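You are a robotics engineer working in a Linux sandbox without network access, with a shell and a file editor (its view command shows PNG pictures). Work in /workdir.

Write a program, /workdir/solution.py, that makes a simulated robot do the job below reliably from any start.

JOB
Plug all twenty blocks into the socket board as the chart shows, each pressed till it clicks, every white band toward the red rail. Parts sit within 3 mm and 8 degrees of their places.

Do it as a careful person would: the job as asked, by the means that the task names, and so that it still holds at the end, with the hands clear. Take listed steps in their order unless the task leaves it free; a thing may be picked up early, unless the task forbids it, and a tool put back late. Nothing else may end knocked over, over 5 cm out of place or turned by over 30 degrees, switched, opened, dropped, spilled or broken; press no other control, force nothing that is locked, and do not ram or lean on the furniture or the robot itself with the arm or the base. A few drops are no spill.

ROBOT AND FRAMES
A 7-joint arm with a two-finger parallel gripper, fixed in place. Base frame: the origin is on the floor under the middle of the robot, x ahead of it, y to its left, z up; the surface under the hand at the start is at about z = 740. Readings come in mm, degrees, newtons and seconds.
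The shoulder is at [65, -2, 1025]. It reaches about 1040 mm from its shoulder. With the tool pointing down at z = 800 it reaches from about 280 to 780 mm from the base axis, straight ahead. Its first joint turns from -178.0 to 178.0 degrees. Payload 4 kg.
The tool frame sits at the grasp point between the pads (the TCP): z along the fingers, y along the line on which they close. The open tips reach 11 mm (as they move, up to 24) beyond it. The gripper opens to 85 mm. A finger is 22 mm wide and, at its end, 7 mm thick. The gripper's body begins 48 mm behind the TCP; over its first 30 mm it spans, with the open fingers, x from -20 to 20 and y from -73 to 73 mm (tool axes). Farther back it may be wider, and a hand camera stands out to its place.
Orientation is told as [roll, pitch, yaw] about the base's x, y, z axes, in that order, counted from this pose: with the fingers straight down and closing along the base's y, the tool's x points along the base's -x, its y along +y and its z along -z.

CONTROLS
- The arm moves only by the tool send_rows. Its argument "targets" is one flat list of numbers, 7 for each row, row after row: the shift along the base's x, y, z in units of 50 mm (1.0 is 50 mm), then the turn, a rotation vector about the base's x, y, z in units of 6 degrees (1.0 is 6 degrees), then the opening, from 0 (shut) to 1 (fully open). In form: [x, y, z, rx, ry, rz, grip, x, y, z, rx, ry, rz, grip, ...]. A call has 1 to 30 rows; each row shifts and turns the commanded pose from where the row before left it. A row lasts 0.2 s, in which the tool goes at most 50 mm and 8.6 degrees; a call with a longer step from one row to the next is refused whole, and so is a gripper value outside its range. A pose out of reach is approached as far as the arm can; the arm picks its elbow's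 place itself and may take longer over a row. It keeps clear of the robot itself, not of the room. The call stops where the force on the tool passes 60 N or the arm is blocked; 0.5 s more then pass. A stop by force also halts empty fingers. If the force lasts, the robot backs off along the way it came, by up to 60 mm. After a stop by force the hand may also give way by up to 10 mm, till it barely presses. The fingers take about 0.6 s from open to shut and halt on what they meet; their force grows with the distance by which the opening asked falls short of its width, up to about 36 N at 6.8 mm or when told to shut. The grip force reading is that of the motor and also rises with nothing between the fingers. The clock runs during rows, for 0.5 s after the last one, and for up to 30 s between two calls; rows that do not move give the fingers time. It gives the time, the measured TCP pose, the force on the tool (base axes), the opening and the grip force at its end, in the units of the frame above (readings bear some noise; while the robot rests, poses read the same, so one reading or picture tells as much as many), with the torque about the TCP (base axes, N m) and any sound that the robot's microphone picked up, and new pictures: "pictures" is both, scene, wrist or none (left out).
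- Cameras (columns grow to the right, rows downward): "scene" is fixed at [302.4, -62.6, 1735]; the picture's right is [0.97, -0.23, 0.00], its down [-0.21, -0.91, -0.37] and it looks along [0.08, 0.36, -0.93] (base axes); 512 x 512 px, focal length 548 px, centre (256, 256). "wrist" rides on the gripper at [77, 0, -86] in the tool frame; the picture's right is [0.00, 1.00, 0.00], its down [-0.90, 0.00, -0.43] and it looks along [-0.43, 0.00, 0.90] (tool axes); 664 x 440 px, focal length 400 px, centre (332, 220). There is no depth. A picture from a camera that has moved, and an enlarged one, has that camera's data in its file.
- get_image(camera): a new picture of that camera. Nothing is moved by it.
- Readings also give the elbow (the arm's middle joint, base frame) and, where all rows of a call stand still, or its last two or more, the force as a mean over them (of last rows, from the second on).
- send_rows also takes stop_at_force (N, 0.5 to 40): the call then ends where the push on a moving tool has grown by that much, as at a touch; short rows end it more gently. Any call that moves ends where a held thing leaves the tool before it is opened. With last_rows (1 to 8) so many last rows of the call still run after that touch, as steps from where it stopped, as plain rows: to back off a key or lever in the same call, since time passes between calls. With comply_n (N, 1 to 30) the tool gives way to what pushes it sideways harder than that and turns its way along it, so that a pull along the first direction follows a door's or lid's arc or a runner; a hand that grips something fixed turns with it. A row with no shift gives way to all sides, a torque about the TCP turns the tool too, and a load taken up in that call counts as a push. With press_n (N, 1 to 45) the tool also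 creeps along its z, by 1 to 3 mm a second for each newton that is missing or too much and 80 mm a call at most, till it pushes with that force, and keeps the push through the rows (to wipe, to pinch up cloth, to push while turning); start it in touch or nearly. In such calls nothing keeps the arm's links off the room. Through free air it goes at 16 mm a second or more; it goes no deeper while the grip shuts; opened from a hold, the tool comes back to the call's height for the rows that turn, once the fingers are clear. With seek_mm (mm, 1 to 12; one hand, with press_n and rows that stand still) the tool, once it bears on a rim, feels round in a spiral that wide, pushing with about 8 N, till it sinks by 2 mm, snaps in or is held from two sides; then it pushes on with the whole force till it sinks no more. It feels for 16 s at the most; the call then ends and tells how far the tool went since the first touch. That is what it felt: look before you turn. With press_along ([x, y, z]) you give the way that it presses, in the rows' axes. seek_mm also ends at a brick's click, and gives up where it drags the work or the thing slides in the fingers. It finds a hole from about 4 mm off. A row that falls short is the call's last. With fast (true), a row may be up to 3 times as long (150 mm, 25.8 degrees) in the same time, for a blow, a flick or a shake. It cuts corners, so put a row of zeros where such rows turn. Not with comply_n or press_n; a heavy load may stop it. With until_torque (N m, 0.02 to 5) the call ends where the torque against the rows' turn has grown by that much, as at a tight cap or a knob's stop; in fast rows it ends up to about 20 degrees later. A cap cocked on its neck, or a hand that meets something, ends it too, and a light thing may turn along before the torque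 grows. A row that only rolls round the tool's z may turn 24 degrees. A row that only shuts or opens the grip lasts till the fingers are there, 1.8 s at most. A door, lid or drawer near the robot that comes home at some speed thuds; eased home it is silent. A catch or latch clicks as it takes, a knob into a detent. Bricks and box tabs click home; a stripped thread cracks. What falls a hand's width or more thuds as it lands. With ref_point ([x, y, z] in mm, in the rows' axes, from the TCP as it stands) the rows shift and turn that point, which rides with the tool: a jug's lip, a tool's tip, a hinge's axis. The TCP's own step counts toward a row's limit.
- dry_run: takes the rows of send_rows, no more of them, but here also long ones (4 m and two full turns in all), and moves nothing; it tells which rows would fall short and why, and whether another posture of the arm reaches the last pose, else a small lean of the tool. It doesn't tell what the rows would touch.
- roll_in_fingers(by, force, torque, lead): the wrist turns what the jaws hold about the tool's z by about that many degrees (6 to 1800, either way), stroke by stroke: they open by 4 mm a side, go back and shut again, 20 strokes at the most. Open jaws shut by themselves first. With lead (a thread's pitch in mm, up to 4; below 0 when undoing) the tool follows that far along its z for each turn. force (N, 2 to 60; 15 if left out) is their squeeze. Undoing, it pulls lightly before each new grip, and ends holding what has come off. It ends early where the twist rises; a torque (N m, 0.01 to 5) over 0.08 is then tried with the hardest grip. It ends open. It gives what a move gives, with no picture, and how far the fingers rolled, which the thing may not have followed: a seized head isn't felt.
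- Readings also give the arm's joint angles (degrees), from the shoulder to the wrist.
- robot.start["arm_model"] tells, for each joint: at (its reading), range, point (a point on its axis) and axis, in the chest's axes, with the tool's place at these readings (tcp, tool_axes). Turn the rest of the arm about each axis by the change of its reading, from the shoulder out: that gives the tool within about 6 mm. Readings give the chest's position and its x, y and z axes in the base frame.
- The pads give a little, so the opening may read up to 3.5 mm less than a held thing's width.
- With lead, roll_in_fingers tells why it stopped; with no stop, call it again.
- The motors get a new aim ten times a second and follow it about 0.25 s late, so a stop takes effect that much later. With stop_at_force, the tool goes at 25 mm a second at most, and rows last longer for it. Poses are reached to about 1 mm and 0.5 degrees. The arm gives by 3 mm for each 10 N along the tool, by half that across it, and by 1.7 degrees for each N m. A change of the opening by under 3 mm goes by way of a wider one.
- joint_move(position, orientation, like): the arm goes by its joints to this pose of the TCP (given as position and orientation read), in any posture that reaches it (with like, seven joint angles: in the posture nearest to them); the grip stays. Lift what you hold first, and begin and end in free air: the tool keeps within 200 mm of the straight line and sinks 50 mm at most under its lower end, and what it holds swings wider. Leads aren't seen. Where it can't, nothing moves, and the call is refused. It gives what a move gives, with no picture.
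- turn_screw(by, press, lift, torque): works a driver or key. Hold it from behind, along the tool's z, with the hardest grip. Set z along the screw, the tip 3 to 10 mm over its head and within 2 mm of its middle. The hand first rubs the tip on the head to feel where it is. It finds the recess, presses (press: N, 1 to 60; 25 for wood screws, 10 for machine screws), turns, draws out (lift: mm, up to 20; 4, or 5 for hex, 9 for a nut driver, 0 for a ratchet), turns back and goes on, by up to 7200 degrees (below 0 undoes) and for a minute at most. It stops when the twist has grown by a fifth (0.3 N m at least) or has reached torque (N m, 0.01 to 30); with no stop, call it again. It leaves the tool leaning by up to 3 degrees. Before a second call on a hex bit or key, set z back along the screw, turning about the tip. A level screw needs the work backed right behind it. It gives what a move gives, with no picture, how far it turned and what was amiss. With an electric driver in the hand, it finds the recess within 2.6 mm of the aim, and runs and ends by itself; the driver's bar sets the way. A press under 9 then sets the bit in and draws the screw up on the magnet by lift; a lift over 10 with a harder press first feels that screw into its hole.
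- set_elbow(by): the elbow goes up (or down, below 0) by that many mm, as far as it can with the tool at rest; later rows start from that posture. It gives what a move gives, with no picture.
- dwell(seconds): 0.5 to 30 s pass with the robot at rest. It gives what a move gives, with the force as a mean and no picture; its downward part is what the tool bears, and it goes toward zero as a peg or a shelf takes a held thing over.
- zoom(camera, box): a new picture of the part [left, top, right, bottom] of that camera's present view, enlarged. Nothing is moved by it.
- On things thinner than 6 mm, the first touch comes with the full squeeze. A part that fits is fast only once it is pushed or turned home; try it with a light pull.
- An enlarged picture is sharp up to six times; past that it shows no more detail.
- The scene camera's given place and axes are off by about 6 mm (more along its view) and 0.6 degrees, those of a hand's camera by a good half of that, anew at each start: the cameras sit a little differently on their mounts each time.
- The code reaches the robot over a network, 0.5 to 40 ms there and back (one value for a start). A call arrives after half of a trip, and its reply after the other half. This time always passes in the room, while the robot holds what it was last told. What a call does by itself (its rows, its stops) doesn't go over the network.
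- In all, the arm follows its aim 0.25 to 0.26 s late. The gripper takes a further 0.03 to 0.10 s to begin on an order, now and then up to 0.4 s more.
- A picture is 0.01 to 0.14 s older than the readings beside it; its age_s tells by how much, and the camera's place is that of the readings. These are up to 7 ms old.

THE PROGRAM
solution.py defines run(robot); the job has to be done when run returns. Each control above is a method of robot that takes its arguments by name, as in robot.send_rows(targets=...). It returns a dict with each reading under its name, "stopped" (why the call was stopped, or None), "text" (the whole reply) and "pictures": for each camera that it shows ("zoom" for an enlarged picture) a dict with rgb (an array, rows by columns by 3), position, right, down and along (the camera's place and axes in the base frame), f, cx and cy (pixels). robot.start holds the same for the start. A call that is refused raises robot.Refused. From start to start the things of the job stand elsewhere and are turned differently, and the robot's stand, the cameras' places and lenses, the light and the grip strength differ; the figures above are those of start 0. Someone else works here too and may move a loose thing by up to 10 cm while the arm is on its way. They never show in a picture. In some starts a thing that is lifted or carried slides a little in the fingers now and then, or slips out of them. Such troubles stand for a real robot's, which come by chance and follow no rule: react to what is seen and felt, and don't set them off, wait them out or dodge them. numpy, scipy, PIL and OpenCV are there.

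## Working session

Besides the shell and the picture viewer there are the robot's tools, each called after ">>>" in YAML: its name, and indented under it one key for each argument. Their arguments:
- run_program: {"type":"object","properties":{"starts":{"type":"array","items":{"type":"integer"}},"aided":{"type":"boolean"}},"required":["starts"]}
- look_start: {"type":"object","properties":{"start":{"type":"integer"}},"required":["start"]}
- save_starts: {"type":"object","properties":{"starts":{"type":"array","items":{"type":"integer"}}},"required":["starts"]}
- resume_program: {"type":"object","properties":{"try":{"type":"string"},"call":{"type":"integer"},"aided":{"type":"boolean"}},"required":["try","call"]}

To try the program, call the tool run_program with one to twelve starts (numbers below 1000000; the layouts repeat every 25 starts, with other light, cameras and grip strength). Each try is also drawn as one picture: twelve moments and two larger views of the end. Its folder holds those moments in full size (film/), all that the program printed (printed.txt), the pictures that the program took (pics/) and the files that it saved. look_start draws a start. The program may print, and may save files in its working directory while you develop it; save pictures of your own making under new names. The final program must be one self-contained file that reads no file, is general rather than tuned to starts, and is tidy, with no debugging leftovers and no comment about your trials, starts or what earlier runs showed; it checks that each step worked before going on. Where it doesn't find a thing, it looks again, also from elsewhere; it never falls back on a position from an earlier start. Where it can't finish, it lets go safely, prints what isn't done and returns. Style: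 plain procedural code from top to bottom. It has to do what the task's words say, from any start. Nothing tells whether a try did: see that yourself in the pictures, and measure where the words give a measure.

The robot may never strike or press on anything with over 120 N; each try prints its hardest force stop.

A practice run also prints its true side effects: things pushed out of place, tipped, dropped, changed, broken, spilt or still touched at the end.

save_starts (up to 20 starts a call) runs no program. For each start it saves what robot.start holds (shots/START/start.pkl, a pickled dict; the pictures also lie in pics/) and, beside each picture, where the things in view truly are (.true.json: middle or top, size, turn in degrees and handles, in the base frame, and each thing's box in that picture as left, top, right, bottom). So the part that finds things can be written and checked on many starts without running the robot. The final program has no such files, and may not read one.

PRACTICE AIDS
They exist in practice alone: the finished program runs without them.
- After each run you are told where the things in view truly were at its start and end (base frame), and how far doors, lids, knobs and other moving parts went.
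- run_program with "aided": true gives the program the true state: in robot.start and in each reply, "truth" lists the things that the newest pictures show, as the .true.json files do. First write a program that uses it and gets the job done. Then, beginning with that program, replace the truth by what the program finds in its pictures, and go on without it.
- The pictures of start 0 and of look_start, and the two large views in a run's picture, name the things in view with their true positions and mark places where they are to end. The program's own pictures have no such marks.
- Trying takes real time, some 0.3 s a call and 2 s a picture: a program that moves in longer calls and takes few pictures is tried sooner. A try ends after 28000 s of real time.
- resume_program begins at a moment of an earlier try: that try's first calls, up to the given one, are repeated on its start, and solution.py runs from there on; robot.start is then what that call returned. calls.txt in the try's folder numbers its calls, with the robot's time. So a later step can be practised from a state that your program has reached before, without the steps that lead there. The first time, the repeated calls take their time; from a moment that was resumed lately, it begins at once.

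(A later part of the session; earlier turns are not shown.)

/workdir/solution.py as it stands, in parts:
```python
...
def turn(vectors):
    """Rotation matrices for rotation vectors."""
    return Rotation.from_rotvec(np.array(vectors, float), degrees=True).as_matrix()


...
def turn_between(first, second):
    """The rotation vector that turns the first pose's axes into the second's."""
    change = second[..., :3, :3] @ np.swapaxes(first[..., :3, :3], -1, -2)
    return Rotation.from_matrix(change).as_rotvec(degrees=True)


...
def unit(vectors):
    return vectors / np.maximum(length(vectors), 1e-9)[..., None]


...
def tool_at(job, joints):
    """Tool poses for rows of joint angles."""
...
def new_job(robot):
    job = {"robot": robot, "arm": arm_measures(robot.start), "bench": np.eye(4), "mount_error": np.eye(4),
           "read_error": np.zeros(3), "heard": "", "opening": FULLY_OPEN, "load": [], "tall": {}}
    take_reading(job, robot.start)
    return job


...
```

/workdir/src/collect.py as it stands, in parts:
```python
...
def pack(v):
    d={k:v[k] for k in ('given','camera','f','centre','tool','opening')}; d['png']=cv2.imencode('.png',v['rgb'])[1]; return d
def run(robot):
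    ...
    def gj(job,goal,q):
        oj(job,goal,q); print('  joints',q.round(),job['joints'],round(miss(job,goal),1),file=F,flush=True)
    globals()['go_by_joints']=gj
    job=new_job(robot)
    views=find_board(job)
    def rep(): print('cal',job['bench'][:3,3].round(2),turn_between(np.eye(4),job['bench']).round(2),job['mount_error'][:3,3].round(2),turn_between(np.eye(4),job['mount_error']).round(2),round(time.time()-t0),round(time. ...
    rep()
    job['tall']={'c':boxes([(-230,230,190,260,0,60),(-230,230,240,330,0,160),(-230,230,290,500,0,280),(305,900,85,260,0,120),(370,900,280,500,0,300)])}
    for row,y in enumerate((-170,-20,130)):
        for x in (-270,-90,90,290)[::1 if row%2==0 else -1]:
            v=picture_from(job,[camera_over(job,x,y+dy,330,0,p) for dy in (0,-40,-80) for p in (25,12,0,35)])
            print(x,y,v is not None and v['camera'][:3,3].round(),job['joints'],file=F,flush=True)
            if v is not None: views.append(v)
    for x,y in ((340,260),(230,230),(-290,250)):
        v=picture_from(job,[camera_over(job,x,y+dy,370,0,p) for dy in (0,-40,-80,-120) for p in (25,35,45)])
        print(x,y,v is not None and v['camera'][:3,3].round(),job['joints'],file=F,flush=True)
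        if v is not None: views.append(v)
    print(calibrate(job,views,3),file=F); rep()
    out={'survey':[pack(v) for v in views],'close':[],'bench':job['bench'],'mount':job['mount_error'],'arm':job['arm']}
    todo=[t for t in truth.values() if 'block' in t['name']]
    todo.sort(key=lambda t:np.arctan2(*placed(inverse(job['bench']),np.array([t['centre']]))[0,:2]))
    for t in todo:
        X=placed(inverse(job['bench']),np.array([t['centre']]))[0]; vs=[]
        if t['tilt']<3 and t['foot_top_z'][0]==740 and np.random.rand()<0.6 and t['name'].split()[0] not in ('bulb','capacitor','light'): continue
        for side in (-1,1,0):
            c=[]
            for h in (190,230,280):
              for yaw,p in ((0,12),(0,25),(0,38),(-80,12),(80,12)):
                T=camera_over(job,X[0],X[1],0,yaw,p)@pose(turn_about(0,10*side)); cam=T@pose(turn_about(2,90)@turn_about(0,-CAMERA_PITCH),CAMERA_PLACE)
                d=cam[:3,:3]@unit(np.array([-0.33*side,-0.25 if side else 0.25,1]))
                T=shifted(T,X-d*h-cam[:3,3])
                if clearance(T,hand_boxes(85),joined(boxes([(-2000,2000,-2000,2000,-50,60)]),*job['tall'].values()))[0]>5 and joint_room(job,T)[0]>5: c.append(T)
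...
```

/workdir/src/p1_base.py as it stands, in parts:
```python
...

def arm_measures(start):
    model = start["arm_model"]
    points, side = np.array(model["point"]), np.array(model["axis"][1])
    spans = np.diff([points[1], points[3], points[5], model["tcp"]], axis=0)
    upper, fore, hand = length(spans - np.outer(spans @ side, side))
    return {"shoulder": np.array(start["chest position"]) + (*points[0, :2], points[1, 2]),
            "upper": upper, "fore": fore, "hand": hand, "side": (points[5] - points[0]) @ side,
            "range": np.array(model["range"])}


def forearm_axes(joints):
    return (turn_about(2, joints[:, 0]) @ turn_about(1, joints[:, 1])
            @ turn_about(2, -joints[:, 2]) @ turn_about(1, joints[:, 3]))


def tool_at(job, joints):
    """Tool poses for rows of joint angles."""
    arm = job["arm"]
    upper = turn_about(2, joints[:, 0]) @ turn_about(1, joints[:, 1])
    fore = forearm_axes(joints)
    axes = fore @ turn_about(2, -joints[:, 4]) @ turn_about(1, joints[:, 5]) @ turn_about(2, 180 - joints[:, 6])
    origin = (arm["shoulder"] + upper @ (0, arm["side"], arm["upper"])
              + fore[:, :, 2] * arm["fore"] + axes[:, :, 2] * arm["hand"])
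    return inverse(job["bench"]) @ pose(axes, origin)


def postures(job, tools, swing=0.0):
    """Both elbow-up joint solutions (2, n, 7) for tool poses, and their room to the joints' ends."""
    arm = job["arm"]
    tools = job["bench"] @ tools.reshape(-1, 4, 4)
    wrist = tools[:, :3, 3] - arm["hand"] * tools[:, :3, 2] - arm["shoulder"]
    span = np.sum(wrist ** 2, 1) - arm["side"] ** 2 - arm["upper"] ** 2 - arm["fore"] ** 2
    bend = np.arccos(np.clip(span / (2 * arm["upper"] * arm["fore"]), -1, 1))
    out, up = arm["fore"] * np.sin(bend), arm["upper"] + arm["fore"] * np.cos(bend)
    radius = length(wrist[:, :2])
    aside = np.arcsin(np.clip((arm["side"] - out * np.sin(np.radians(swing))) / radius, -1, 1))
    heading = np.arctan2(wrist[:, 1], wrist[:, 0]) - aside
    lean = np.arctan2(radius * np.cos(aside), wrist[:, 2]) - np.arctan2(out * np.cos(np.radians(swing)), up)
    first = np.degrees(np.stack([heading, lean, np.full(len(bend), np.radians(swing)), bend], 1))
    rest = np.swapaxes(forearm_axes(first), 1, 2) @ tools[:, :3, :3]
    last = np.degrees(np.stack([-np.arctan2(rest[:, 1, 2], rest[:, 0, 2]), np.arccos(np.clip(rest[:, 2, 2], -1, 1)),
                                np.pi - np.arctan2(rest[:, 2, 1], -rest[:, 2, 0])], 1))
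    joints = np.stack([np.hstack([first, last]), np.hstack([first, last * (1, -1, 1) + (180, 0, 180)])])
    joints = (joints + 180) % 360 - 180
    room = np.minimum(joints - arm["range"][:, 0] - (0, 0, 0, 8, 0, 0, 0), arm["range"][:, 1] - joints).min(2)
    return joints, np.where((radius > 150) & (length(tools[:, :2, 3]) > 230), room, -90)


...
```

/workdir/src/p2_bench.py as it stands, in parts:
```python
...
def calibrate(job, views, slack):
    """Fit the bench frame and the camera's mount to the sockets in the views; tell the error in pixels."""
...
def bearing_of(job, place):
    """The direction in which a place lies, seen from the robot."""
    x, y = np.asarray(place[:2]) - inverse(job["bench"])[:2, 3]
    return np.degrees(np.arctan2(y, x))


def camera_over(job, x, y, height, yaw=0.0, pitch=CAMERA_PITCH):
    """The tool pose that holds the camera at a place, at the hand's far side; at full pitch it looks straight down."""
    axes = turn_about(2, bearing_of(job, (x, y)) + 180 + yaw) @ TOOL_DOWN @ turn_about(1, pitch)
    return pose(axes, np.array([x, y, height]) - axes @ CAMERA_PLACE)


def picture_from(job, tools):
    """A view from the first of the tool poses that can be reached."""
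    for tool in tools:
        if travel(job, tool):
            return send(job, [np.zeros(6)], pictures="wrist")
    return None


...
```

```bash
cd /workdir; cat runs/010_start0/log.txt; cat runs/010_start22/log.txt; ls -la runs/010_start0 | head; ls runs/010_start0/pics | wc -l; ls runs/010_start0/pics | head
```

```text
  joints [ 48.   6.   0. 116.   6.  33. -12.] [ 53.7   5.5   6.2 116.4   4.4  32.7  -9.9] 1.0
  joints [ 65.  32.   0.  97.  10.  51. -95.] [ 65.1  32.5   0.   96.5  10.5  51.1 -94.4] 0.7
  joints [ 17.  34.   0. 107. -46.  48. 122.] [ 15.2  34.2  -2.3 107.1 -44.3  47.4 121.7] 0.4
cal [395.67 331.75 740.28] [  0.     0.   -44.91] [-4.17  0.21  1.25] [0.05 0.21 0.18] 15 2
  joints [ 93.   0.   0. 130.  14.  26. -26.] [ 90.9   0.6  -0.9 130.2  13.3  25.6 -24.5] 0.8
-270 -170 [-273. -173.  328.] [ 90.9   0.6  -0.9 130.2  13.3  25.6 -24.5]
-90 -170 [ -95. -171.  331.] [ 77.6 -13.1   5.4 141.   19.9  29.5 -34.9]
  joints [ 33. -13.   0. 141.   9.  27. -17.] [ 32.8 -12.9   0.7 141.2   7.9  27.3 -14.5] 1.2
90 -170 [  86. -169.  329.] [ 32.7 -12.9   0.6 141.2   7.9  27.3 -14.6]
290 -170 [ 286. -167.  329.] [ 21.8   2.1  21.7 128.9  -2.4  24.    2.5]
290 -20 [288. -17. 328.] [ 24.   17.2  14.7 109.8  -8.4  28.7   6.3]
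90 -20 [ 85. -19. 328.] [ 43.1   7.7   8.7 122.2   2.1  25.5  -6.8]
-90 -20 [-94. -20. 328.] [ 58.4   7.9  -0.7 122.1   9.4  25.5 -16.6]
-270 -20 [-272.  -25.  329.] [ 73.6  15.2  -5.7 112.3  11.5  28.1 -18.3]
-270 130 [-274.  128.  330.] [ 67.1  31.1  -5.3  86.3   8.9  38.  -12.7]
-90 130 [-93. 131. 329.] [52.6 25.2 -2.4 96.6  5.9 33.2 -9.4]
90 130 [ 86. 130. 328.] [38.3 25.1  1.3 96.8  2.5 33.4 -5.8]
290 130 [283. 135. 328.] [22.7 32.5  4.2 84.  -1.8 38.5 -1. ]
340 260 [339. 260. 371.] [21.1 51.5  3.8 39.2 -3.  64.3 -0.2]
230 230 [225. 232. 368.] [28.6 39.9  2.6 62.4 -0.8 53.  -1.9]
-290 250 [-294.  248.  368.] [66.  45.7 -4.1 52.   6.1 57.2 -7.6]
0.0747812390876561
cal [395.62 331.76 740.2 ] [  0.     0.   -44.98] [-4.3   0.23  1.23] [0.05 0.22 0.25] 38 3
  joints [121.  18.   0. 133.  30.  32. -74.] [ 78.8  27.4 -52.1 131.   54.3  47.7 -98.4] 8.7
  joints [119.  11.   0. 128.  23.  43. -64.] [ 78.8  27.4 -52.1 131.   54.3  47.7 -98.4] 50.0
  joints [121.  10.   0. 129.  23.  43. -65.] [ 78.8  27.4 -52.1 131.   54.3  47.7 -98.4] 49.8
  joints [  99.   36.    0.   96.   10.   61. -112.] [  98.9   36.3    0.    96.1   10.3   60.8 -111.8] 0.8
  joints [ 63.  33.   0. 103. -14.  55. 101.] [ 63.8  32.6   0.9 103.7 -14.6  54.9 101.6] 1.2
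  joints [ 85.  19.   0. 129.   7.  20. -17.] [ 85.3  19.3   0.7 128.8   5.   20.2 -14.9] 1.1
power resistor block 3
  joints [ 60.  20.   0. 139. -46.  18.  60.] [ 58.7  19.9  -0.4 138.4 -44.9  18.3  59.3] 0.3
  joints [ 85.  26.   0. 124.   7.  18. -16.] [ 84.9  25.6   0.5 124.1   6.1  18.6 -15.1] 1.1
yellow lamp block 3
toggle block 3
toggle block 3
  joints [ 35.  29.   0. 105.  21.  40. -36.] [ 35.2  29.2   0.4 104.5  20.6  40.3 -35.3] 0.9
resistor block 3
push button block 3
  joints [  40.   32.    0.  106.   11.   56. -111.] [  40.1   31.6    1.3  105.6   10.6   55.5 -109.2] 0.9
  joints [  1.  30.   0. 108. -13.  54. 107.] [  0.2  30.5  -0.3 108.  -12.6  53.8 106.6] 0.7
  joints [ 22.  16.   0. 135.   3.  17.  -7.] [ 22.4  15.7   1.2 135.2   1.6  17.3  -5. ] 0.9
red lamp block 3
cal [395.62 331.76 740.2 ] [  0.     0.   -44.98] [-4.3   0.23  1.23] [0.05 0.22 0.25] 88 5
  joints [ 78.  19.   0. 110.  29.  35. -62.] [ 33.1  15.8 -13.2 103.6  11.3  36.1 -14.8] 1.1
  joints [  78.   51.    0.   68.    9.   64. -111.] [ 56.1  44.3   0.7  73.3   8.4  61.8 -87.8] 0.9
  joints [ 45.  44.   0. 104. 116. -30. -64.] [ 21.8  37.4   7.4  99.7 132.3 -53.1 -58.9] 0.4
  joints [ 78.  17.   0. 113.  30.  34. -63.] [ 32.7  14.3 -12.1 105.7   9.5  35.  -12.3] 0.8
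  joints [ 50.  39.   0. 100. -10.  37.  59.] [21.6 32.9 -0.9 96.2 -9.8 49.8 84.9] 1.1
cal [465.15 355.51 739.83] [  0.     0.   -89.94] [-1.4  -1.9  -0.88] [-0.14 -0.22 -0.19] 19 2
  joints [ 97.  37.   0.  84.  21.  39. -46.] [ 65.4  32.7  -8.9  84.   12.3  39.5 -14.9] 0.7
-270 -170 [-273. -170.  331.] [ 65.3  32.7  -8.9  84.   12.3  39.5 -14.9]
-90 -170 [ -91. -171.  331.] [ 59.5  12.9  -6.4 115.9  12.1  26.6 -18.8]
90 -170 [  86. -169.  330.] [ 45.8   0.8  -4.1 118.   -0.2  61.4  -7.8]
290 -170 False [ 45.8   0.8  -4.1 118.   -0.2  61.4  -7.8]
290 -20 [289. -18. 330.] [ 2.480e+01  5.000e-01  1.530e+01  1.233e+02  1.000e-01  4.390e+01
 -1.400e+00]
  joints [ 83.  12.   0. 136.  52.  25. -98.] [ 12.2  10.5 -27.7 120.3  18.3  26.8 -22.4] 0.8
90 -20 [ 87. -19. 331.] [ 12.2  10.5 -27.7 120.3  18.2  26.8 -22.4]
-90 -20 [-93. -20. 331.] [ 31.2  25.6 -27.5 100.   27.2  34.7 -28.5]
-270 -20 [-271.  -21.  330.] [ 44.7  43.9 -29.8  68.8  31.7  48.9 -24.3]
-270 130 [-272.  132.  333.] [ 40.7  53.8 -25.3  52.   32.5  44.4 -20.5]
-90 130 [-92. 129. 330.] [ 25.6  38.4 -26.9  78.   28.2  44.2 -23.3]
90 130 [ 88. 130. 332.] [  9.8  25.8 -24.6  98.8  23.3  33.9 -22.9]
290 130 [288. 132. 331.] [-10.7  18.9 -23.1 108.9  17.9  29.7 -17.1]
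340 260 [338. 263. 371.] [-11.3  31.5 -20.7  80.3  16.6  45.8 -11.9]
230 230 [229. 232. 370.] [ -3.9  29.5 -23.9  84.4  19.   44.4 -15.4]
-290 250 [-293.  170.  371.] [ 41.9  56.5 -22.4  44.8  33.5  38.  -20.6]
0.08105254977044751
cal [465.15 355.51 739.78] [  0.     0.   -89.95] [-1.39 -1.96 -0.89] [-0.15 -0.23 -0.18] 43 4
  joints [ 92.  42.   0. 115.  27.  16. -62.] [ 51.   35.5 -14.8 106.5  20.8  28.7 -24.9] 0.7
resistor block 3
diode block 3
yellow lamp block 3
  joints [58. 75.  0. 16. -7. 75. 66.] [ 31.4  65.2 -25.3  43.3  13.6  62.3  77.2] 0.8
  joints [55. 62.  0. 54. -8. 39. -3.] [ 29.2  55.2 -11.2  62.7  -7.9  40.1  17.5] 0.6
diode block 3
  joints [  53.   42.    0.  113.   35.   28. -155.] [  18.2   35.2   -6.9  105.6   30.7   34.2 -118.2] 1.1
  joints [ 29.  54.   0.  75. -14.  46.  69.] [  6.2  47.   -0.1  78.3 -14.8  53.9  91.1] 0.6
push button block 3
  joints [ 80.  39.   0. 122.  39.  25. -92.] [ 40.8  31.9  -8.3 112.2  34.3  33.7 -51.8] 0.7
  joints [ 44.  31.   0. 122. -25.  14.   5.] [ 12.8  24.3   4.6 112.5 -25.6  37.2  36.6] 0.6
green lamp block 3
  joints [  97.   38.    0.  113.    2.   44. -138.] [  70.1   31.4    6.3  106.2    6.9   55.5 -109.1] 1.0
  joints [ 59.  36.   0. 120. -31.  31.  91.] [ 36.9  29.1  15.1 111.8 -21.8  54.1 114.1] 0.6
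red lamp block 2
  joints [  90.   51.    0.   81.    5.   63. -127.] [  68.5   45.1    4.3   82.6    7.8   64.6 -103.7] 0.6
  joints [ 61.  49.   0.  88. -20.  49.  81.] [ 35.2  42.6  -1.   88.1 -12.6  60.1  99. ] 0.6
  joints [  88.   37.    0.  129.   61.    9. -102.] [ 31.6  32.8 -29.5 115.9  38.8  28.2 -42.4] 0.8
dimmer block 3
cal [465.15 355.51 739.78] [  0.     0.   -89.95] [-1.39 -1.96 -0.89] [-0.15 -0.23 -0.18] 104 6
total 17192
drwxr-xr-x  4 agent agent     4096 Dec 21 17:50 .
drwxr-xr-x 14 agent agent     4096 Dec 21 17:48 ..
-rw-r--r--  1 agent agent     1824 Jan  1  1970 calls.txt
-rw-r--r--  1 agent agent 16207199 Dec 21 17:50 data.pkl
drwxr-xr-x  2 agent agent     4096 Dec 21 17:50 film
-rw-r--r--  1 agent agent  1340539 Jan  1  1970 film.png
-rw-r--r--  1 agent agent     3069 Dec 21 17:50 log.txt
drwxr-xr-x  2 agent agent     4096 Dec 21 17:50 pics
-rw-r--r--  1 agent agent        0 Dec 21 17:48 printed.txt
90
000_scene.json
000_scene.png
000_wrist.json
000_wrist.png
001_wrist.json
001_wrist.png
002_scene.json
002_scene.png
005_wrist.json
005_wrist.png
```

```bash
cd /workdir; python3 - <<'E'
import pickle,numpy as np
from solution import *
for s in list(range(25))+[25,26,37]:
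    st=pickle.load(open(f'shots/{s}/start.pkl','rb'))
    class R: start=st
    job=new_job(R)
    T=tool_at(job,job['joints'][None])[0]
    m=st['arm_model']
    print(s,np.round(st['chest position'],1),np.round(st['chest axes'],2).tolist(),np.round(T[:3,3]-job['tool'][:3,3],1),turn_between(T,job['tool']).round(1),np.round(job['arm']['shoulder'],1),np.round(m['at'][0]),np.round(m['axis'][1],2), round(job['arm']['side'],1))
st=pickle.load(open(f'shots/22/start.pkl','rb')); print(st['arm_model']); print(st['text'])
E
```

```text
0 [-1.0000e-01 -1.0000e-01  1.0248e+03] [[1.0, 0.0, 0.0], [0.0, 1.0, 0.0], [0.0, 0.0, 1.0]] [ 2.7 -0.9 -0.5] [0.1 0.  0. ] [ 5.9900e+01 -1.0000e-01  1.0248e+03] 67.0 [-0.92  0.39  0.  ] -1.6
1 [1.0000e-01 1.0000e-01 1.0248e+03] [[1.0, 0.0, 0.0], [0.0, 1.0, 0.0], [0.0, 0.0, 1.0]] [ 4.9 -2.4  0. ] [0.  0.1 0. ] [6.0100e+01 1.0000e-01 1.0248e+03] 63.0 [-0.89  0.46  0.  ] -4.0
2 [  -0.     0.  1024.8] [[1.0, 0.0, 0.0], [0.0, 1.0, 0.0], [0.0, 0.0, 1.0]] [ 18.8 155.4  33.8] [-0.1  0.1  0.1] [  60.     0.  1024.8] -29.0 [0.49 0.87 0.  ] 250.8
3 [-3.000e-01  0.000e+00  1.025e+03] [[1.0, 0.0, 0.0], [0.0, 1.0, 0.0], [0.0, 0.0, 1.0]] [10.2  8.4  7.2] [-0.2  0.  -0. ] [  59.7    0.  1025. ] -42.0 [0.68 0.74 0.  ] 302.7
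4 [-1.000e-01  0.000e+00  1.025e+03] [[1.0, 0.0, 0.0], [0.0, 1.0, 0.0], [0.0, 0.0, 1.0]] [ 91.7 -18.7 -17.7] [0.  0.1 0. ] [  59.9    0.  1025. ] 119.0 [-0.88 -0.48  0.  ] -316.3
5 [  -0.     0.  1024.9] [[1.0, 0.0, 0.0], [0.0, 1.0, 0.0], [0.0, 0.0, 1.0]] [-45.7  81.    5.5] [-0.1  0.2 -0.1] [  60.     0.  1024.9] 22.0 [-0.38  0.93  0.  ] 98.7
6 [-1.0000e-01  0.0000e+00  1.0249e+03] [[1.0, 0.0, 0.0], [0.0, 1.0, 0.0], [0.0, 0.0, 1.0]] [-27.3  22.8   0.4] [-0.  -0.  -0.1] [  59.9    0.  1024.9] 48.0 [-0.74  0.67  0.  ] 36.9
7 [1.0000e-01 0.0000e+00 1.0248e+03] [[1.0, 0.0, 0.0], [0.0, 1.0, 0.0], [0.0, 0.0, 1.0]] [ 0.1  0.2 -0.2] [0.  0.  0.2] [  60.1    0.  1024.8] 59.0 [-0.86  0.51  0.  ] 1.3
8 [1.0000e-01 1.0000e-01 1.0249e+03] [[1.0, 0.0, 0.0], [0.0, 1.0, 0.0], [0.0, 0.0, 1.0]] [  7.7 157.9  25.7] [ 0.1 -0.  -0. ] [6.0100e+01 1.0000e-01 1.0249e+03] -27.0 [0.45 0.89 0.  ] 251.0
9 [ 0.0000e+00 -1.0000e-01  1.0249e+03] [[1.0, 0.0, 0.0], [0.0, 1.0, 0.0], [0.0, 0.0, 1.0]] [-14.  158.7  18.4] [ 0.1 -0.1 -0.1] [ 6.0000e+01 -1.0000e-01  1.0249e+03] -20.0 [0.34 0.94 0.  ] 250.3
10 [2.0000e-01 2.0000e-01 1.0249e+03] [[1.0, 0.0, 0.0], [0.0, 1.0, 0.0], [0.0, 0.0, 1.0]] [-2.8  2.  -0.2] [0.1 0.1 0.1] [6.0200e+01 2.0000e-01 1.0249e+03] 58.0 [-0.85  0.53  0.  ] 5.7
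11 [ 1.0000e-01 -1.0000e-01  1.0248e+03] [[1.0, 0.0, 0.0], [0.0, 1.0, 0.0], [0.0, 0.0, 1.0]] [-10.2 135.8  19.2] [ 0.  -0.   0.1] [ 6.0100e+01 -1.0000e-01  1.0248e+03] -24.0 [0.41 0.91 0.  ] 275.5
12 [-1.0000e-01 -3.0000e-01  1.0248e+03] [[1.0, 0.0, 0.0], [0.0, 1.0, 0.0], [0.0, 0.0, 1.0]] [-36.2 145.8  23.8] [ 0.1 -0.1  0. ] [ 5.9900e+01 -3.0000e-01  1.0248e+03] 0.0 [-0.  1.  0.] 179.7
13 [   0.     0.  1024.7] [[1.0, 0.0, 0.0], [0.0, 1.0, 0.0], [0.0, 0.0, 1.0]] [-46.5 135.6  10.4] [ 0.1 -0.   0.1] [  60.     0.  1024.7] 5.0 [-0.08  1.    0.  ] 166.9
14 [  -0.     0.  1024.8] [[1.0, 0.0, 0.0], [0.0, 1.0, 0.0], [0.0, 0.0, 1.0]] [-48.1 153.3  14.9] [0.  0.1 0. ] [  60.     0.  1024.8] -1.0 [0.01 1.   0.  ] 203.0
15 [ 1.0000e-01 -0.0000e+00  1.0248e+03] [[1.0, 0.0, 0.0], [0.0, 1.0, 0.0], [0.0, 0.0, 1.0]] [-51.2 103.4   1.9] [-0.  -0.   0.1] [  60.1    0.  1024.8] 16.0 [-0.27  0.96  0.  ] 124.8
16 [-1.0000e-01  1.0000e-01  1.0247e+03] [[1.0, 0.0, 0.0], [0.0, 1.0, 0.0], [0.0, 0.0, 1.0]] [-2.8  0.7  0.1] [ 0. -0.  0.] [5.9900e+01 1.0000e-01 1.0247e+03] 64.0 [-0.9   0.44  0.  ] 4.0
17 [ 1.0000e-01 -1.0000e-01  1.0246e+03] [[1.0, 0.0, 0.0], [0.0, 1.0, 0.0], [0.0, 0.0, 1.0]] [-19.6   2.   -0.8] [0.1 0.  0.1] [ 6.0100e+01 -1.0000e-01  1.0246e+03] 82.0 [-0.99  0.14  0.  ] 22.1
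18 [-0.0000e+00  1.0000e-01  1.0248e+03] [[1.0, 0.0, 0.0], [0.0, 1.0, 0.0], [0.0, 0.0, 1.0]] [  6.6 133.9   6.1] [-0.1  0.   0.1] [6.0000e+01 1.0000e-01 1.0248e+03] -33.0 [0.55 0.84 0.  ] 278.2
19 [  -0.     0.  1024.7] [[1.0, 0.0, 0.0], [0.0, 1.0, 0.0], [0.0, 0.0, 1.0]] [  -9.4 -169.    17.6] [-0.  -0.   0.1] [  60.     0.  1024.7] 17.0 [-0.3   0.95  0.  ] -204.8
20 [   0.     0.  1024.8] [[1.0, 0.0, 0.0], [0.0, 1.0, 0.0], [0.0, 0.0, 1.0]] [-40.1 156.8   6.6] [-0.1 -0.   0.1] [  60.     0.  1024.8] -5.0 [0.09 1.   0.  ] 205.5
21 [0.0000e+00 1.0000e-01 1.0247e+03] [[1.0, 0.0, 0.0], [0.0, 1.0, 0.0], [0.0, 0.0, 1.0]] [-9.8  7.3  0.7] [-0.   0.  -0.1] [6.0000e+01 1.0000e-01 1.0247e+03] 51.0 [-0.77  0.63  0.  ] 12.4
22 [0.0000e+00 1.0000e-01 1.0246e+03] [[1.0, 0.0, 0.0], [-0.0, 1.0, 0.0], [0.0, 0.0, 1.0]] [   4.  -173.2   23.6] [-0.1  0.   0.1] [6.0000e+01 1.0000e-01 1.0246e+03] 23.0 [-0.4   0.92  0.  ] -218.8
23 [ 2.0000e-01 -0.0000e+00  1.0247e+03] [[1.0, 0.0, 0.0], [0.0, 1.0, 0.0], [0.0, 0.0, 1.0]] [  4.5 133.3  30.2] [ 0.  0. -0.] [  60.2    0.  1024.7] -29.0 [0.49 0.87 0.  ] 276.3
24 [   0.    -0.  1024.9] [[1.0, 0.0, 0.0], [0.0, 1.0, 0.0], [0.0, 0.0, 1.0]] [-11.3  11.9  -0.4] [ 0.1 -0.  -0. ] [  60.     0.  1024.9] 45.0 [-0.7   0.71  0.  ] 17.4
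25 [-2.0000e-01 -1.0000e-01  1.0247e+03] [[1.0, 0.0, 0.0], [0.0, 1.0, 0.0], [0.0, 0.0, 1.0]] [ 7.6 -2.5  1.3] [0.  0.  0.2] [ 5.9800e+01 -1.0000e-01  1.0247e+03] 72.0 [-0.95  0.31  0.  ] -6.2
26 [-1.0000e-01  0.0000e+00  1.0248e+03] [[1.0, 0.0, 0.0], [0.0, 1.0, 0.0], [0.0, 0.0, 1.0]] [-11.5 158.4  21.9] [-0.1  0.  -0. ] [  59.9    0.  1024.8] -20.0 [0.34 0.94 0.  ] 250.9
37 [-2.0000e-01  1.0000e-01  1.0249e+03] [[1.0, 0.0, 0.0], [0.0, 1.0, 0.0], [0.0, 0.0, 1.0]] [ -5.5 152.7  34.6] [-0.  -0.1  0.1] [5.9800e+01 1.0000e-01 1.0249e+03] -22.0 [0.37 0.93 0.  ] 258.2
{'at': [23.31, 29.54, 43.95, 82.47, -20.64, 76.14, -158.2], 'range': [[-175.0, 175.0], [-126.0, 126.0], [-175.0, 175.0], [2.0, 145.0], [-175.0, 175.0], [-117.0, 117.0], [-175.0, 175.0]], 'point': [[60.0, 0.0, -128.4], [62.1, -4.9, 0.0], [159.9, 30.3, 183.0], [256.9, 77.0, 363.9], [446.6, 7.6, 312.1], [542.2, -30.4, 287.0], [542.5, -30.3, 119.5]], 'axis': [[0.0, 0.0, 1.0], [-0.3958, 0.9184, 0.0], [-0.4528, -0.1951, -0.87], [0.2696, 0.9001, -0.3422], [-0.9019, 0.3605, 0.2378], [0.3712, 0.9286, 0.0002], [-0.0018, 0.0004, 1.0]], 'slides': [False, False, False, False, False, False, False], 'tcp': [542.8, -30.4, -22.5], 'tool_axes': [[-1.0, -0.0002, -0.0018], [-0.0002, 1.0, -0.0004], [0.0018, -0.0004, -1.0]]}
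t: 0.0
position: [542.6, -30.2, 1002.2]
orientation: [0.0, -0.1, 0.0]
wrist_force: [0.3, -0.4, 0.0]
wrist_torque: [0.01, -0.01, 0.0]
grip_width: 85.4
gripper_force: 0.0
joint angles: [23.3, 29.5, 43.9, 82.5, -20.6, 76.1, -158.2]
elbow: [256.2, 77.6, 1390.9]
chest position: [0.0, 0.1, 1024.6]
chest axes: [[1.0, 0.0004, 0.0], [-0.0004, 1.0, 0.0], [0.0, 0.0, 1.0]]
```

```bash
cd /workdir; python3 - <<'E'
import pickle,numpy as np
from solution import *
np.set_printoptions(suppress=True,linewidth=200)
for s in [0,22,2,19]:
    st=pickle.load(open(f'shots/{s}/start.pkl','rb'))
    m=st['arm_model']
    P=np.vstack([m['point'],m['tcp']]).astype(float); A=np.array(m['axis'],float); A=unit(A)
    for j in range(7):
        Rj=turn(-m['at'][j]*A[j])
        P[j+1:]=(P[j+1:]-P[j])@Rj.T+P[j]; A[j+1:]=A[j+1:]@Rj.T
    print(s,P.round(1).tolist(),A.round(2).tolist())
E
```

```text
0 [[60.0, 0.0, -128.4], [60.0, -5.3, -0.0], [60.0, -11.8, 210.4], [60.0, -5.4, 420.7], [60.0, 1.0, 629.1], [60.0, 1.1, 735.1], [60.0, 1.3, 902.5], [59.9, 1.4, 1044.6]] [[0.0, 0.0, 1.0], [-0.0, 1.0, 0.0], [0.0, 0.0, -1.0], [-0.0, 1.0, 0.0], [0.0, 0.0, -1.0], [-0.0, 1.0, 0.0], [0.0, 0.0, -1.0]]
22 [[60.0, 0.0, -128.4], [60.0, -5.3, 0.0], [60.0, -11.7, 210.4], [60.1, -5.4, 420.8], [60.1, 1.0, 629.2], [60.0, 1.2, 735.1], [60.0, 1.3, 902.6], [60.1, 1.4, 1044.6]] [[0.0, 0.0, 1.0], [-0.0, 1.0, 0.0], [-0.0, 0.0, -1.0], [-0.0, 1.0, 0.0], [0.0, -0.0, -1.0], [-0.0, 1.0, -0.0], [0.0, -0.0, -1.0]]
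2 [[60.0, 0.0, -128.4], [60.0, -5.4, 0.0], [60.0, -11.8, 210.4], [60.0, -5.3, 420.8], [60.0, 1.0, 629.2], [60.1, 1.1, 735.2], [60.1, 1.4, 902.6], [60.2, 1.4, 1044.7]] [[0.0, 0.0, 1.0], [0.0, 1.0, 0.0], [0.0, -0.0, -1.0], [-0.0, 1.0, -0.0], [0.0, -0.0, -1.0], [-0.0, 1.0, -0.0], [-0.0, 0.0, -1.0]]
19 [[60.0, 0.0, -128.4], [60.0, -5.3, 0.0], [60.0, -11.8, 210.4], [59.9, -5.4, 420.8], [60.0, 0.9, 629.2], [59.9, 1.2, 735.2], [60.0, 1.2, 902.7], [60.1, 1.2, 1044.7]] [[0.0, 0.0, 1.0], [-0.0, 1.0, 0.0], [0.0, -0.0, -1.0], [-0.0, 1.0, -0.0], [0.0, 0.0, -1.0], [-0.0, 1.0, 0.0], [-0.0, 0.0, -1.0]]
```

```bash
cd /workdir; python3 - <<'E'
s=open('src/p1_base.py').read()
old=s[s.index('def arm_measures'):s.index('def forearm_axes')]
new='''def arm_measures(start):
    model = start["arm_model"]
    points, axes = np.array(model["point"]), np.array(model["axis"])
    spans = np.diff([points[1], points[3], points[5], model["tcp"]], axis=0)
    upper, fore, hand = np.abs(np.sum(spans * axes[[2, 4, 6]], axis=1))
    return {"shoulder": np.array(start["chest position"]) + (*points[0, :2], points[1, 2]),
            "upper": upper, "fore": fore, "hand": hand, "range": np.array(model["range"])}


'''
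s=s.replace(old,new)
s=s.replace('''    origin = (arm["shoulder"] + upper @ (0, arm["side"], arm["upper"])
              + fore[:, :, 2] * arm["fore"] + axes[:, :, 2] * arm["hand"])
''','''    origin = arm["shoulder"] + upper[:, :, 2] * arm["upper"] + fore[:, :, 2] * arm["fore"] + axes[:, :, 2] * arm["hand"]
''')
s=s.replace(' - arm["side"] ** 2 - ',' - ').replace('(arm["side"] - out * np.sin(np.radians(swing))) / radius','-out * np.sin(np.radians(swing)) / radius')
open('src/p1_base.py','w').write(s)
E
cat src/p1_base.py src/p2_bench.py src/collect.py > solution.py; python3 - <<'E'
import pickle,numpy as np
from solution import *
np.set_printoptions(suppress=True,linewidth=200)
for s in list(range(25)):
    st=pickle.load(open(f'shots/{s}/start.pkl','rb'))
    class R: start=st
    job=new_job(R)
    T=tool_at(job,job['joints'][None])[0]
    q,room=postures(job,job['tool'],job['joints'][2])
    print(s,np.round(T[:3,3]-job['tool'][:3,3],1),job['joints'],np.abs(q[:,0]-job['joints']).max(1).min().round(1))
E
```

```text
0 [ 1.3 -0.3 -0.5] [ 67.   20.1   0.5  78.5  -0.2  81.4 113.5] 0.1
1 [ 1.4 -0.6  0.1] [ 62.6  19.4   1.   79.1  -0.3  81.5 118.3] 0.1
2 [10.9 -1.1 -5.2] [-29.1  29.7 -54.2  89.8  24.8  73.3 151.2] 1.8
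3 [14.   3.3 -8.6] [-42.5  46.3 -87.   91.2  46.3  86.9 133.7] 2.8
4 [ -3.7 -13.   -7.6] [118.7 -38.3  78.9  95.6  37.5  92.3 139. ] 174.7
5 [ 4.1  0.7 -0.6] [ 22.2  17.  -18.3  93.9   5.6  69.9 138.4] 0.4
6 [ 1.5  0.2 -0.5] [ 47.8  24.1  -6.6  84.7   2.8  71.3 125.3] 0.3
7 [ 1.3 -0.5 -0.1] [ 59.3  17.4   0.   89.8   0.   72.8 120.6] 0.2
8 [ 9.  -0.3 -6.5] [-26.9  35.2 -54.8  83.4  29.   76.4 150.2] 1.7
9 [ 8.9  0.8 -6.1] [-19.9  36.1 -55.5  79.5  29.6  79.6 144.5] 1.7
10 [ 2.1 -0.8 -0.2] [ 58.3  25.8  -0.8  81.4   0.4  72.9 120.8] 0.2
11 [12.8  0.2 -4.5] [-24.3  23.9 -63.7  87.   21.5  82.4 139.6] 2.3
12 [ 6.9  1.4 -2.3] [  0.2  15.2 -36.3 103.3   9.9  64.7 140.2] 1.2
13 [ 6.1  0.3 -3.9] [  4.6  30.5 -32.8  80.2  16.6  74.2 141.7] 1.0
14 [ 7.6  1.9 -3.9] [ -0.8  27.3 -41.1  83.   18.1  76.4 138.6] 1.2
15 [ 4.3  1.  -2.3] [ 15.7  27.5 -24.5  73.2  11.2  81.6 140.6] 0.7
16 [ 0.8 -1.   0.1] [ 63.7  15.5  -0.5  82.3   0.1  82.2 115.7] 0.2
17 [ 2.3  0.1 -1.2] [82.1 22.7 -3.8 90.4  1.6 67.  93.7] 0.3
18 [12.6 -0.6 -4.6] [-33.1  23.4 -65.7  83.4  21.2  86.7 148. ] 2.3
19 [-7.9 -1.4  2.6] [  17.3   20.8   40.3   86.6  -13.6   77.6 -155.9] 1.2
20 [ 8.1  1.2 -3.4] [ -4.9  24.8 -42.4  78.4  16.6  83.  143.2] 1.3
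21 [ 0.  -0.2  0.6] [ 50.7  15.2  -2.1  83.4   0.5  81.4 127.3] 0.1
22 [-8.8 -1.7  4.1] [  23.3   29.5   43.9   82.5  -20.6   76.1 -158.2] 1.4
23 [12.7 -0.2 -5.1] [-29.   25.  -63.9  90.5  22.8  78.8 142.7] 2.4
24 [ 1.5  0.1 -0.5] [ 44.8  14.7  -3.   83.5   0.8  81.9 132.2] 0.2
```

```bash
cd /workdir; cat > dat.py <<'E'
import pickle,glob,cv2,numpy as np
def unpack(v):
    v=dict(v); v['rgb']=cv2.imdecode(v.pop('png'),1); return v
def load(path):
    d=pickle.load(open(path,'rb'))
    d['survey']=[unpack(v) for v in d['survey']]
    d['close']=[(t,[unpack(v) for v in vs]) for t,vs in d['close']]
    return d
def sheet(ims,cols,out,scale=1.0):
    ims=[cv2.resize(i,None,fx=scale,fy=scale,interpolation=cv2.INTER_CUBIC if scale>1 else cv2.INTER_AREA) for i in ims]
    h=max(i.shape[0] for i in ims); w=max(i.shape[1] for i in ims)
    rows=(len(ims)+cols-1)//cols
    M=np.zeros((rows*h,cols*w,3),np.uint8)
    for k,i in enumerate(ims): M[(k//cols)*h:(k//cols)*h+i.shape[0],(k%cols)*w:(k%cols)*w+i.shape[1]]=i
    cv2.imwrite(out,M[...,::-1])
E
python3 -c "
from dat import *
d=load('runs/010_start0/data.pkl'); sheet([v['rgb'] for v in d['survey']],4,'v/m.png',0.72); print(len(d['truth'])); print([t for t in d['truth'] if 'block' not in t['name']])"
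```

```text
16
[]
```

View /workdir/v/m.png

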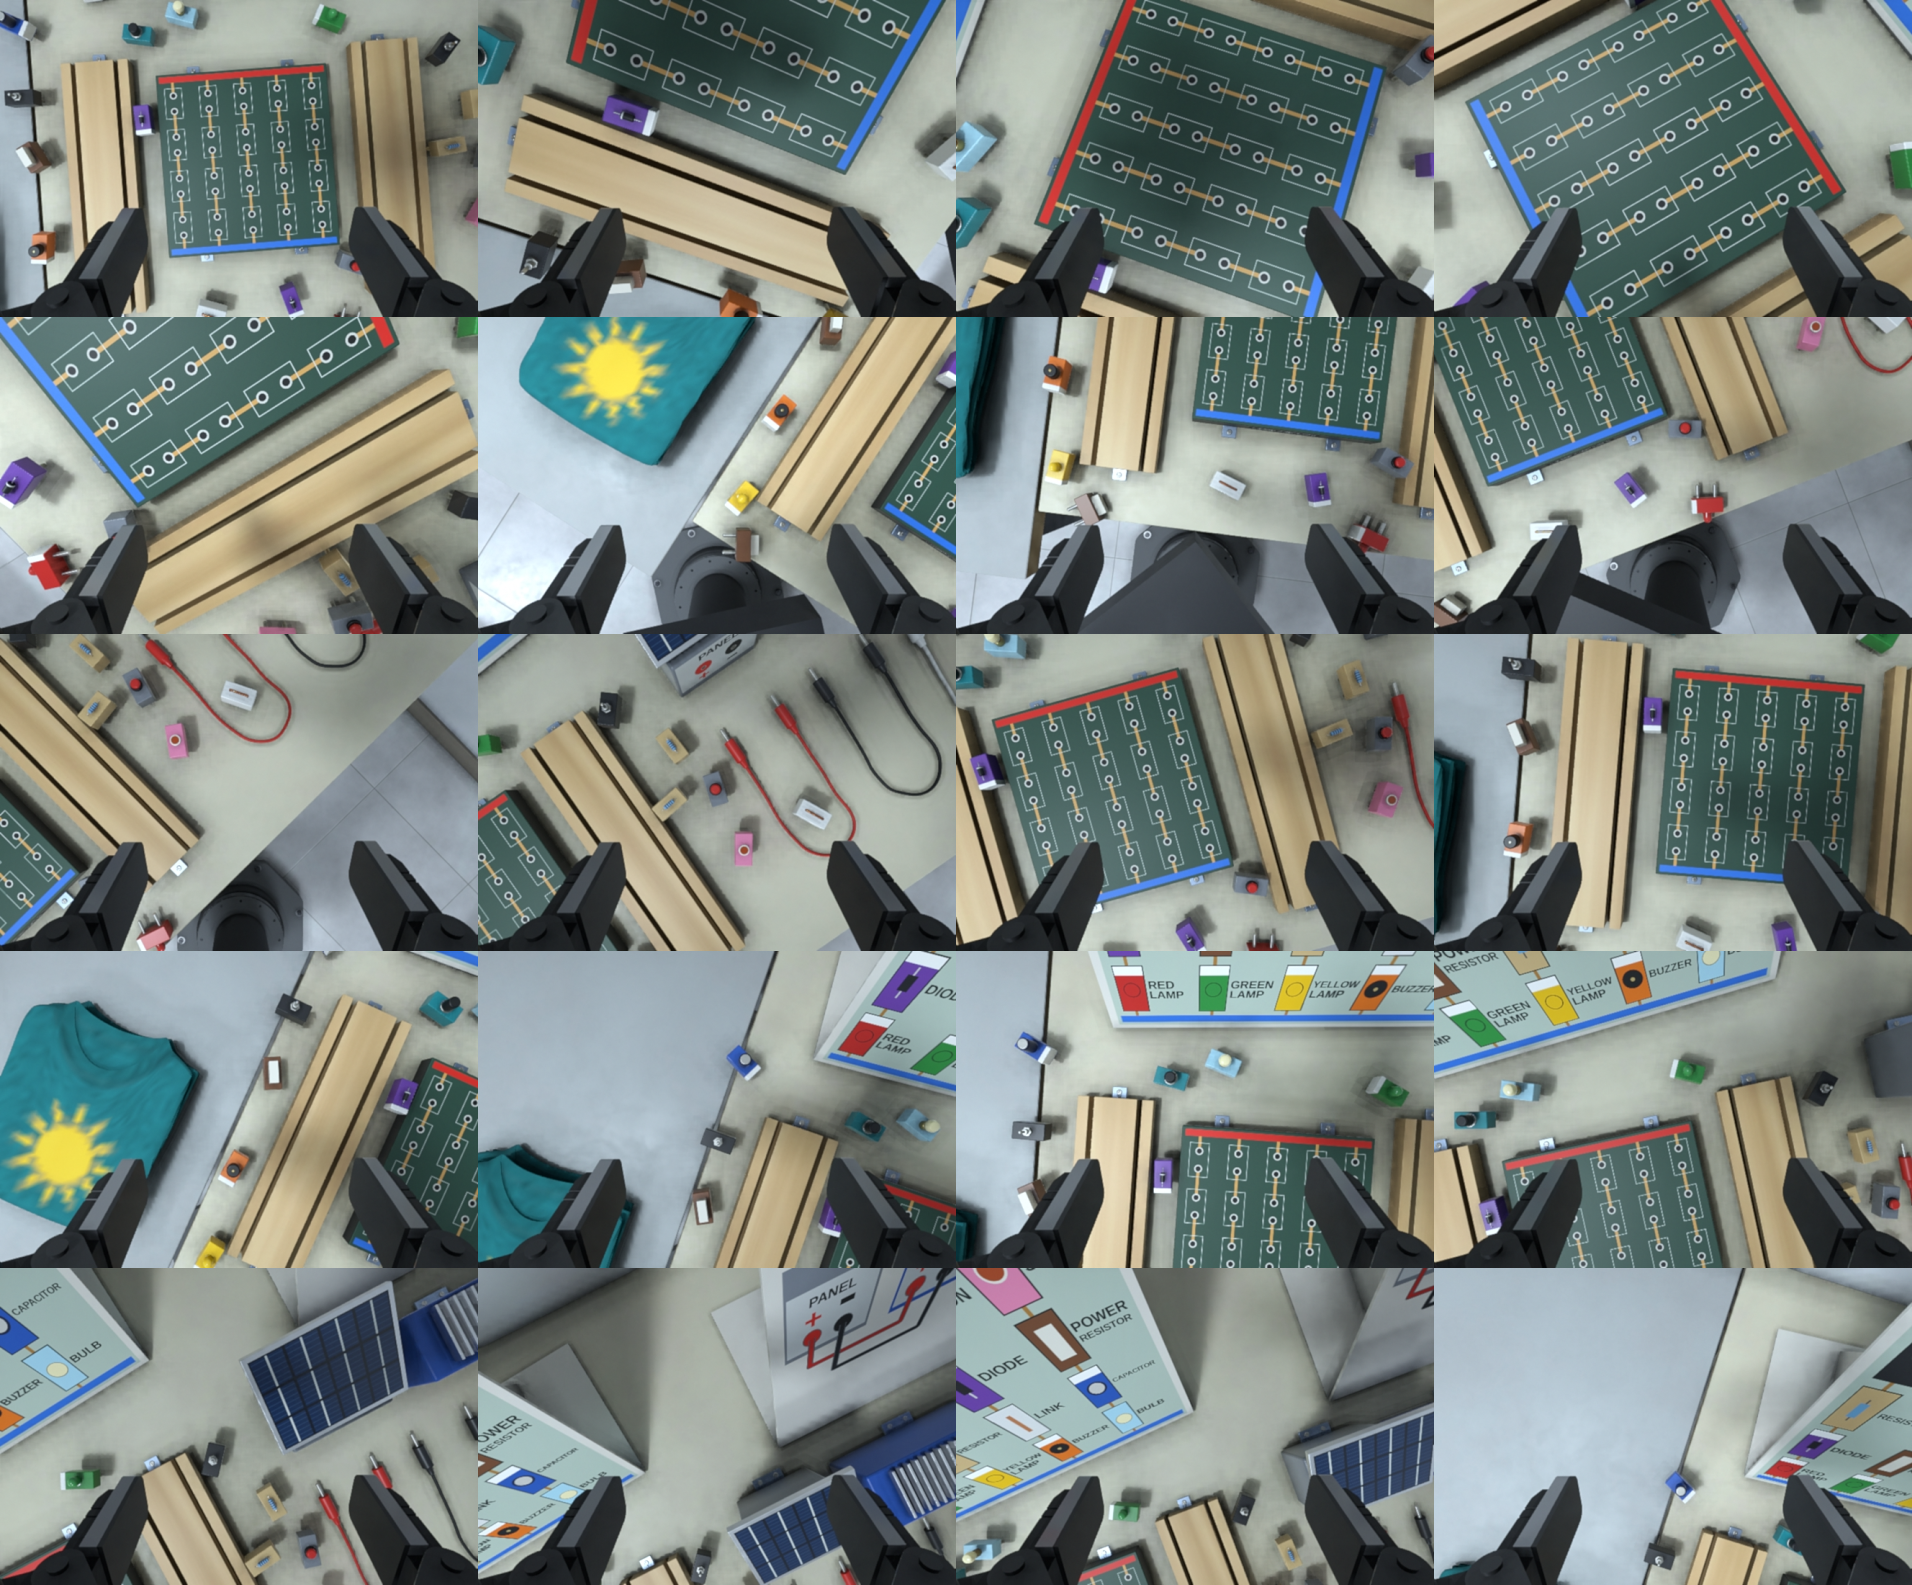

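```bash
cd /workdir; python3 - <<'E'
s=open('src/collect.py').read()
s=s.replace('''    for row,y in enumerate((-170,-20,130)):''','''    chart=[]
    for x in (100,0,-100):
        v=picture_from(job,[camera_over(job,x,y,h,(90-bearing_of(job,(x,y)))*k,p) for k in (1,0.5) for y,h,p in ((30,420,65),(70,450,58),(100,480,50))])
        print('chart',x,v is not None and v['camera'][:3,3].round(),job['joints'],file=F,flush=True)
        if v is not None: chart.append(v)
    for row,y in enumerate((-170,-20,130)):''')
s=s.replace("print(calibrate(job,views,3),file=F); rep()","print(calibrate(job,views+chart,3),file=F); rep()")
s=s.replace("out={'survey'","out={'chart':[pack(v) for v in chart],'survey'").replace("np.random.rand()<0.6","np.random.rand()<0.75")
open('src/collect.py','w').write(s)
s=open('dat.py').read()
s=s.replace("    return d\n","    d['chart']=[unpack(v) for v in d.get('chart',[])]\n    return d\n")
open('dat.py','w').write(s)
E
cat src/p1_base.py src/p2_bench.py src/collect.py > solution.py
```

```text
(no output)
```

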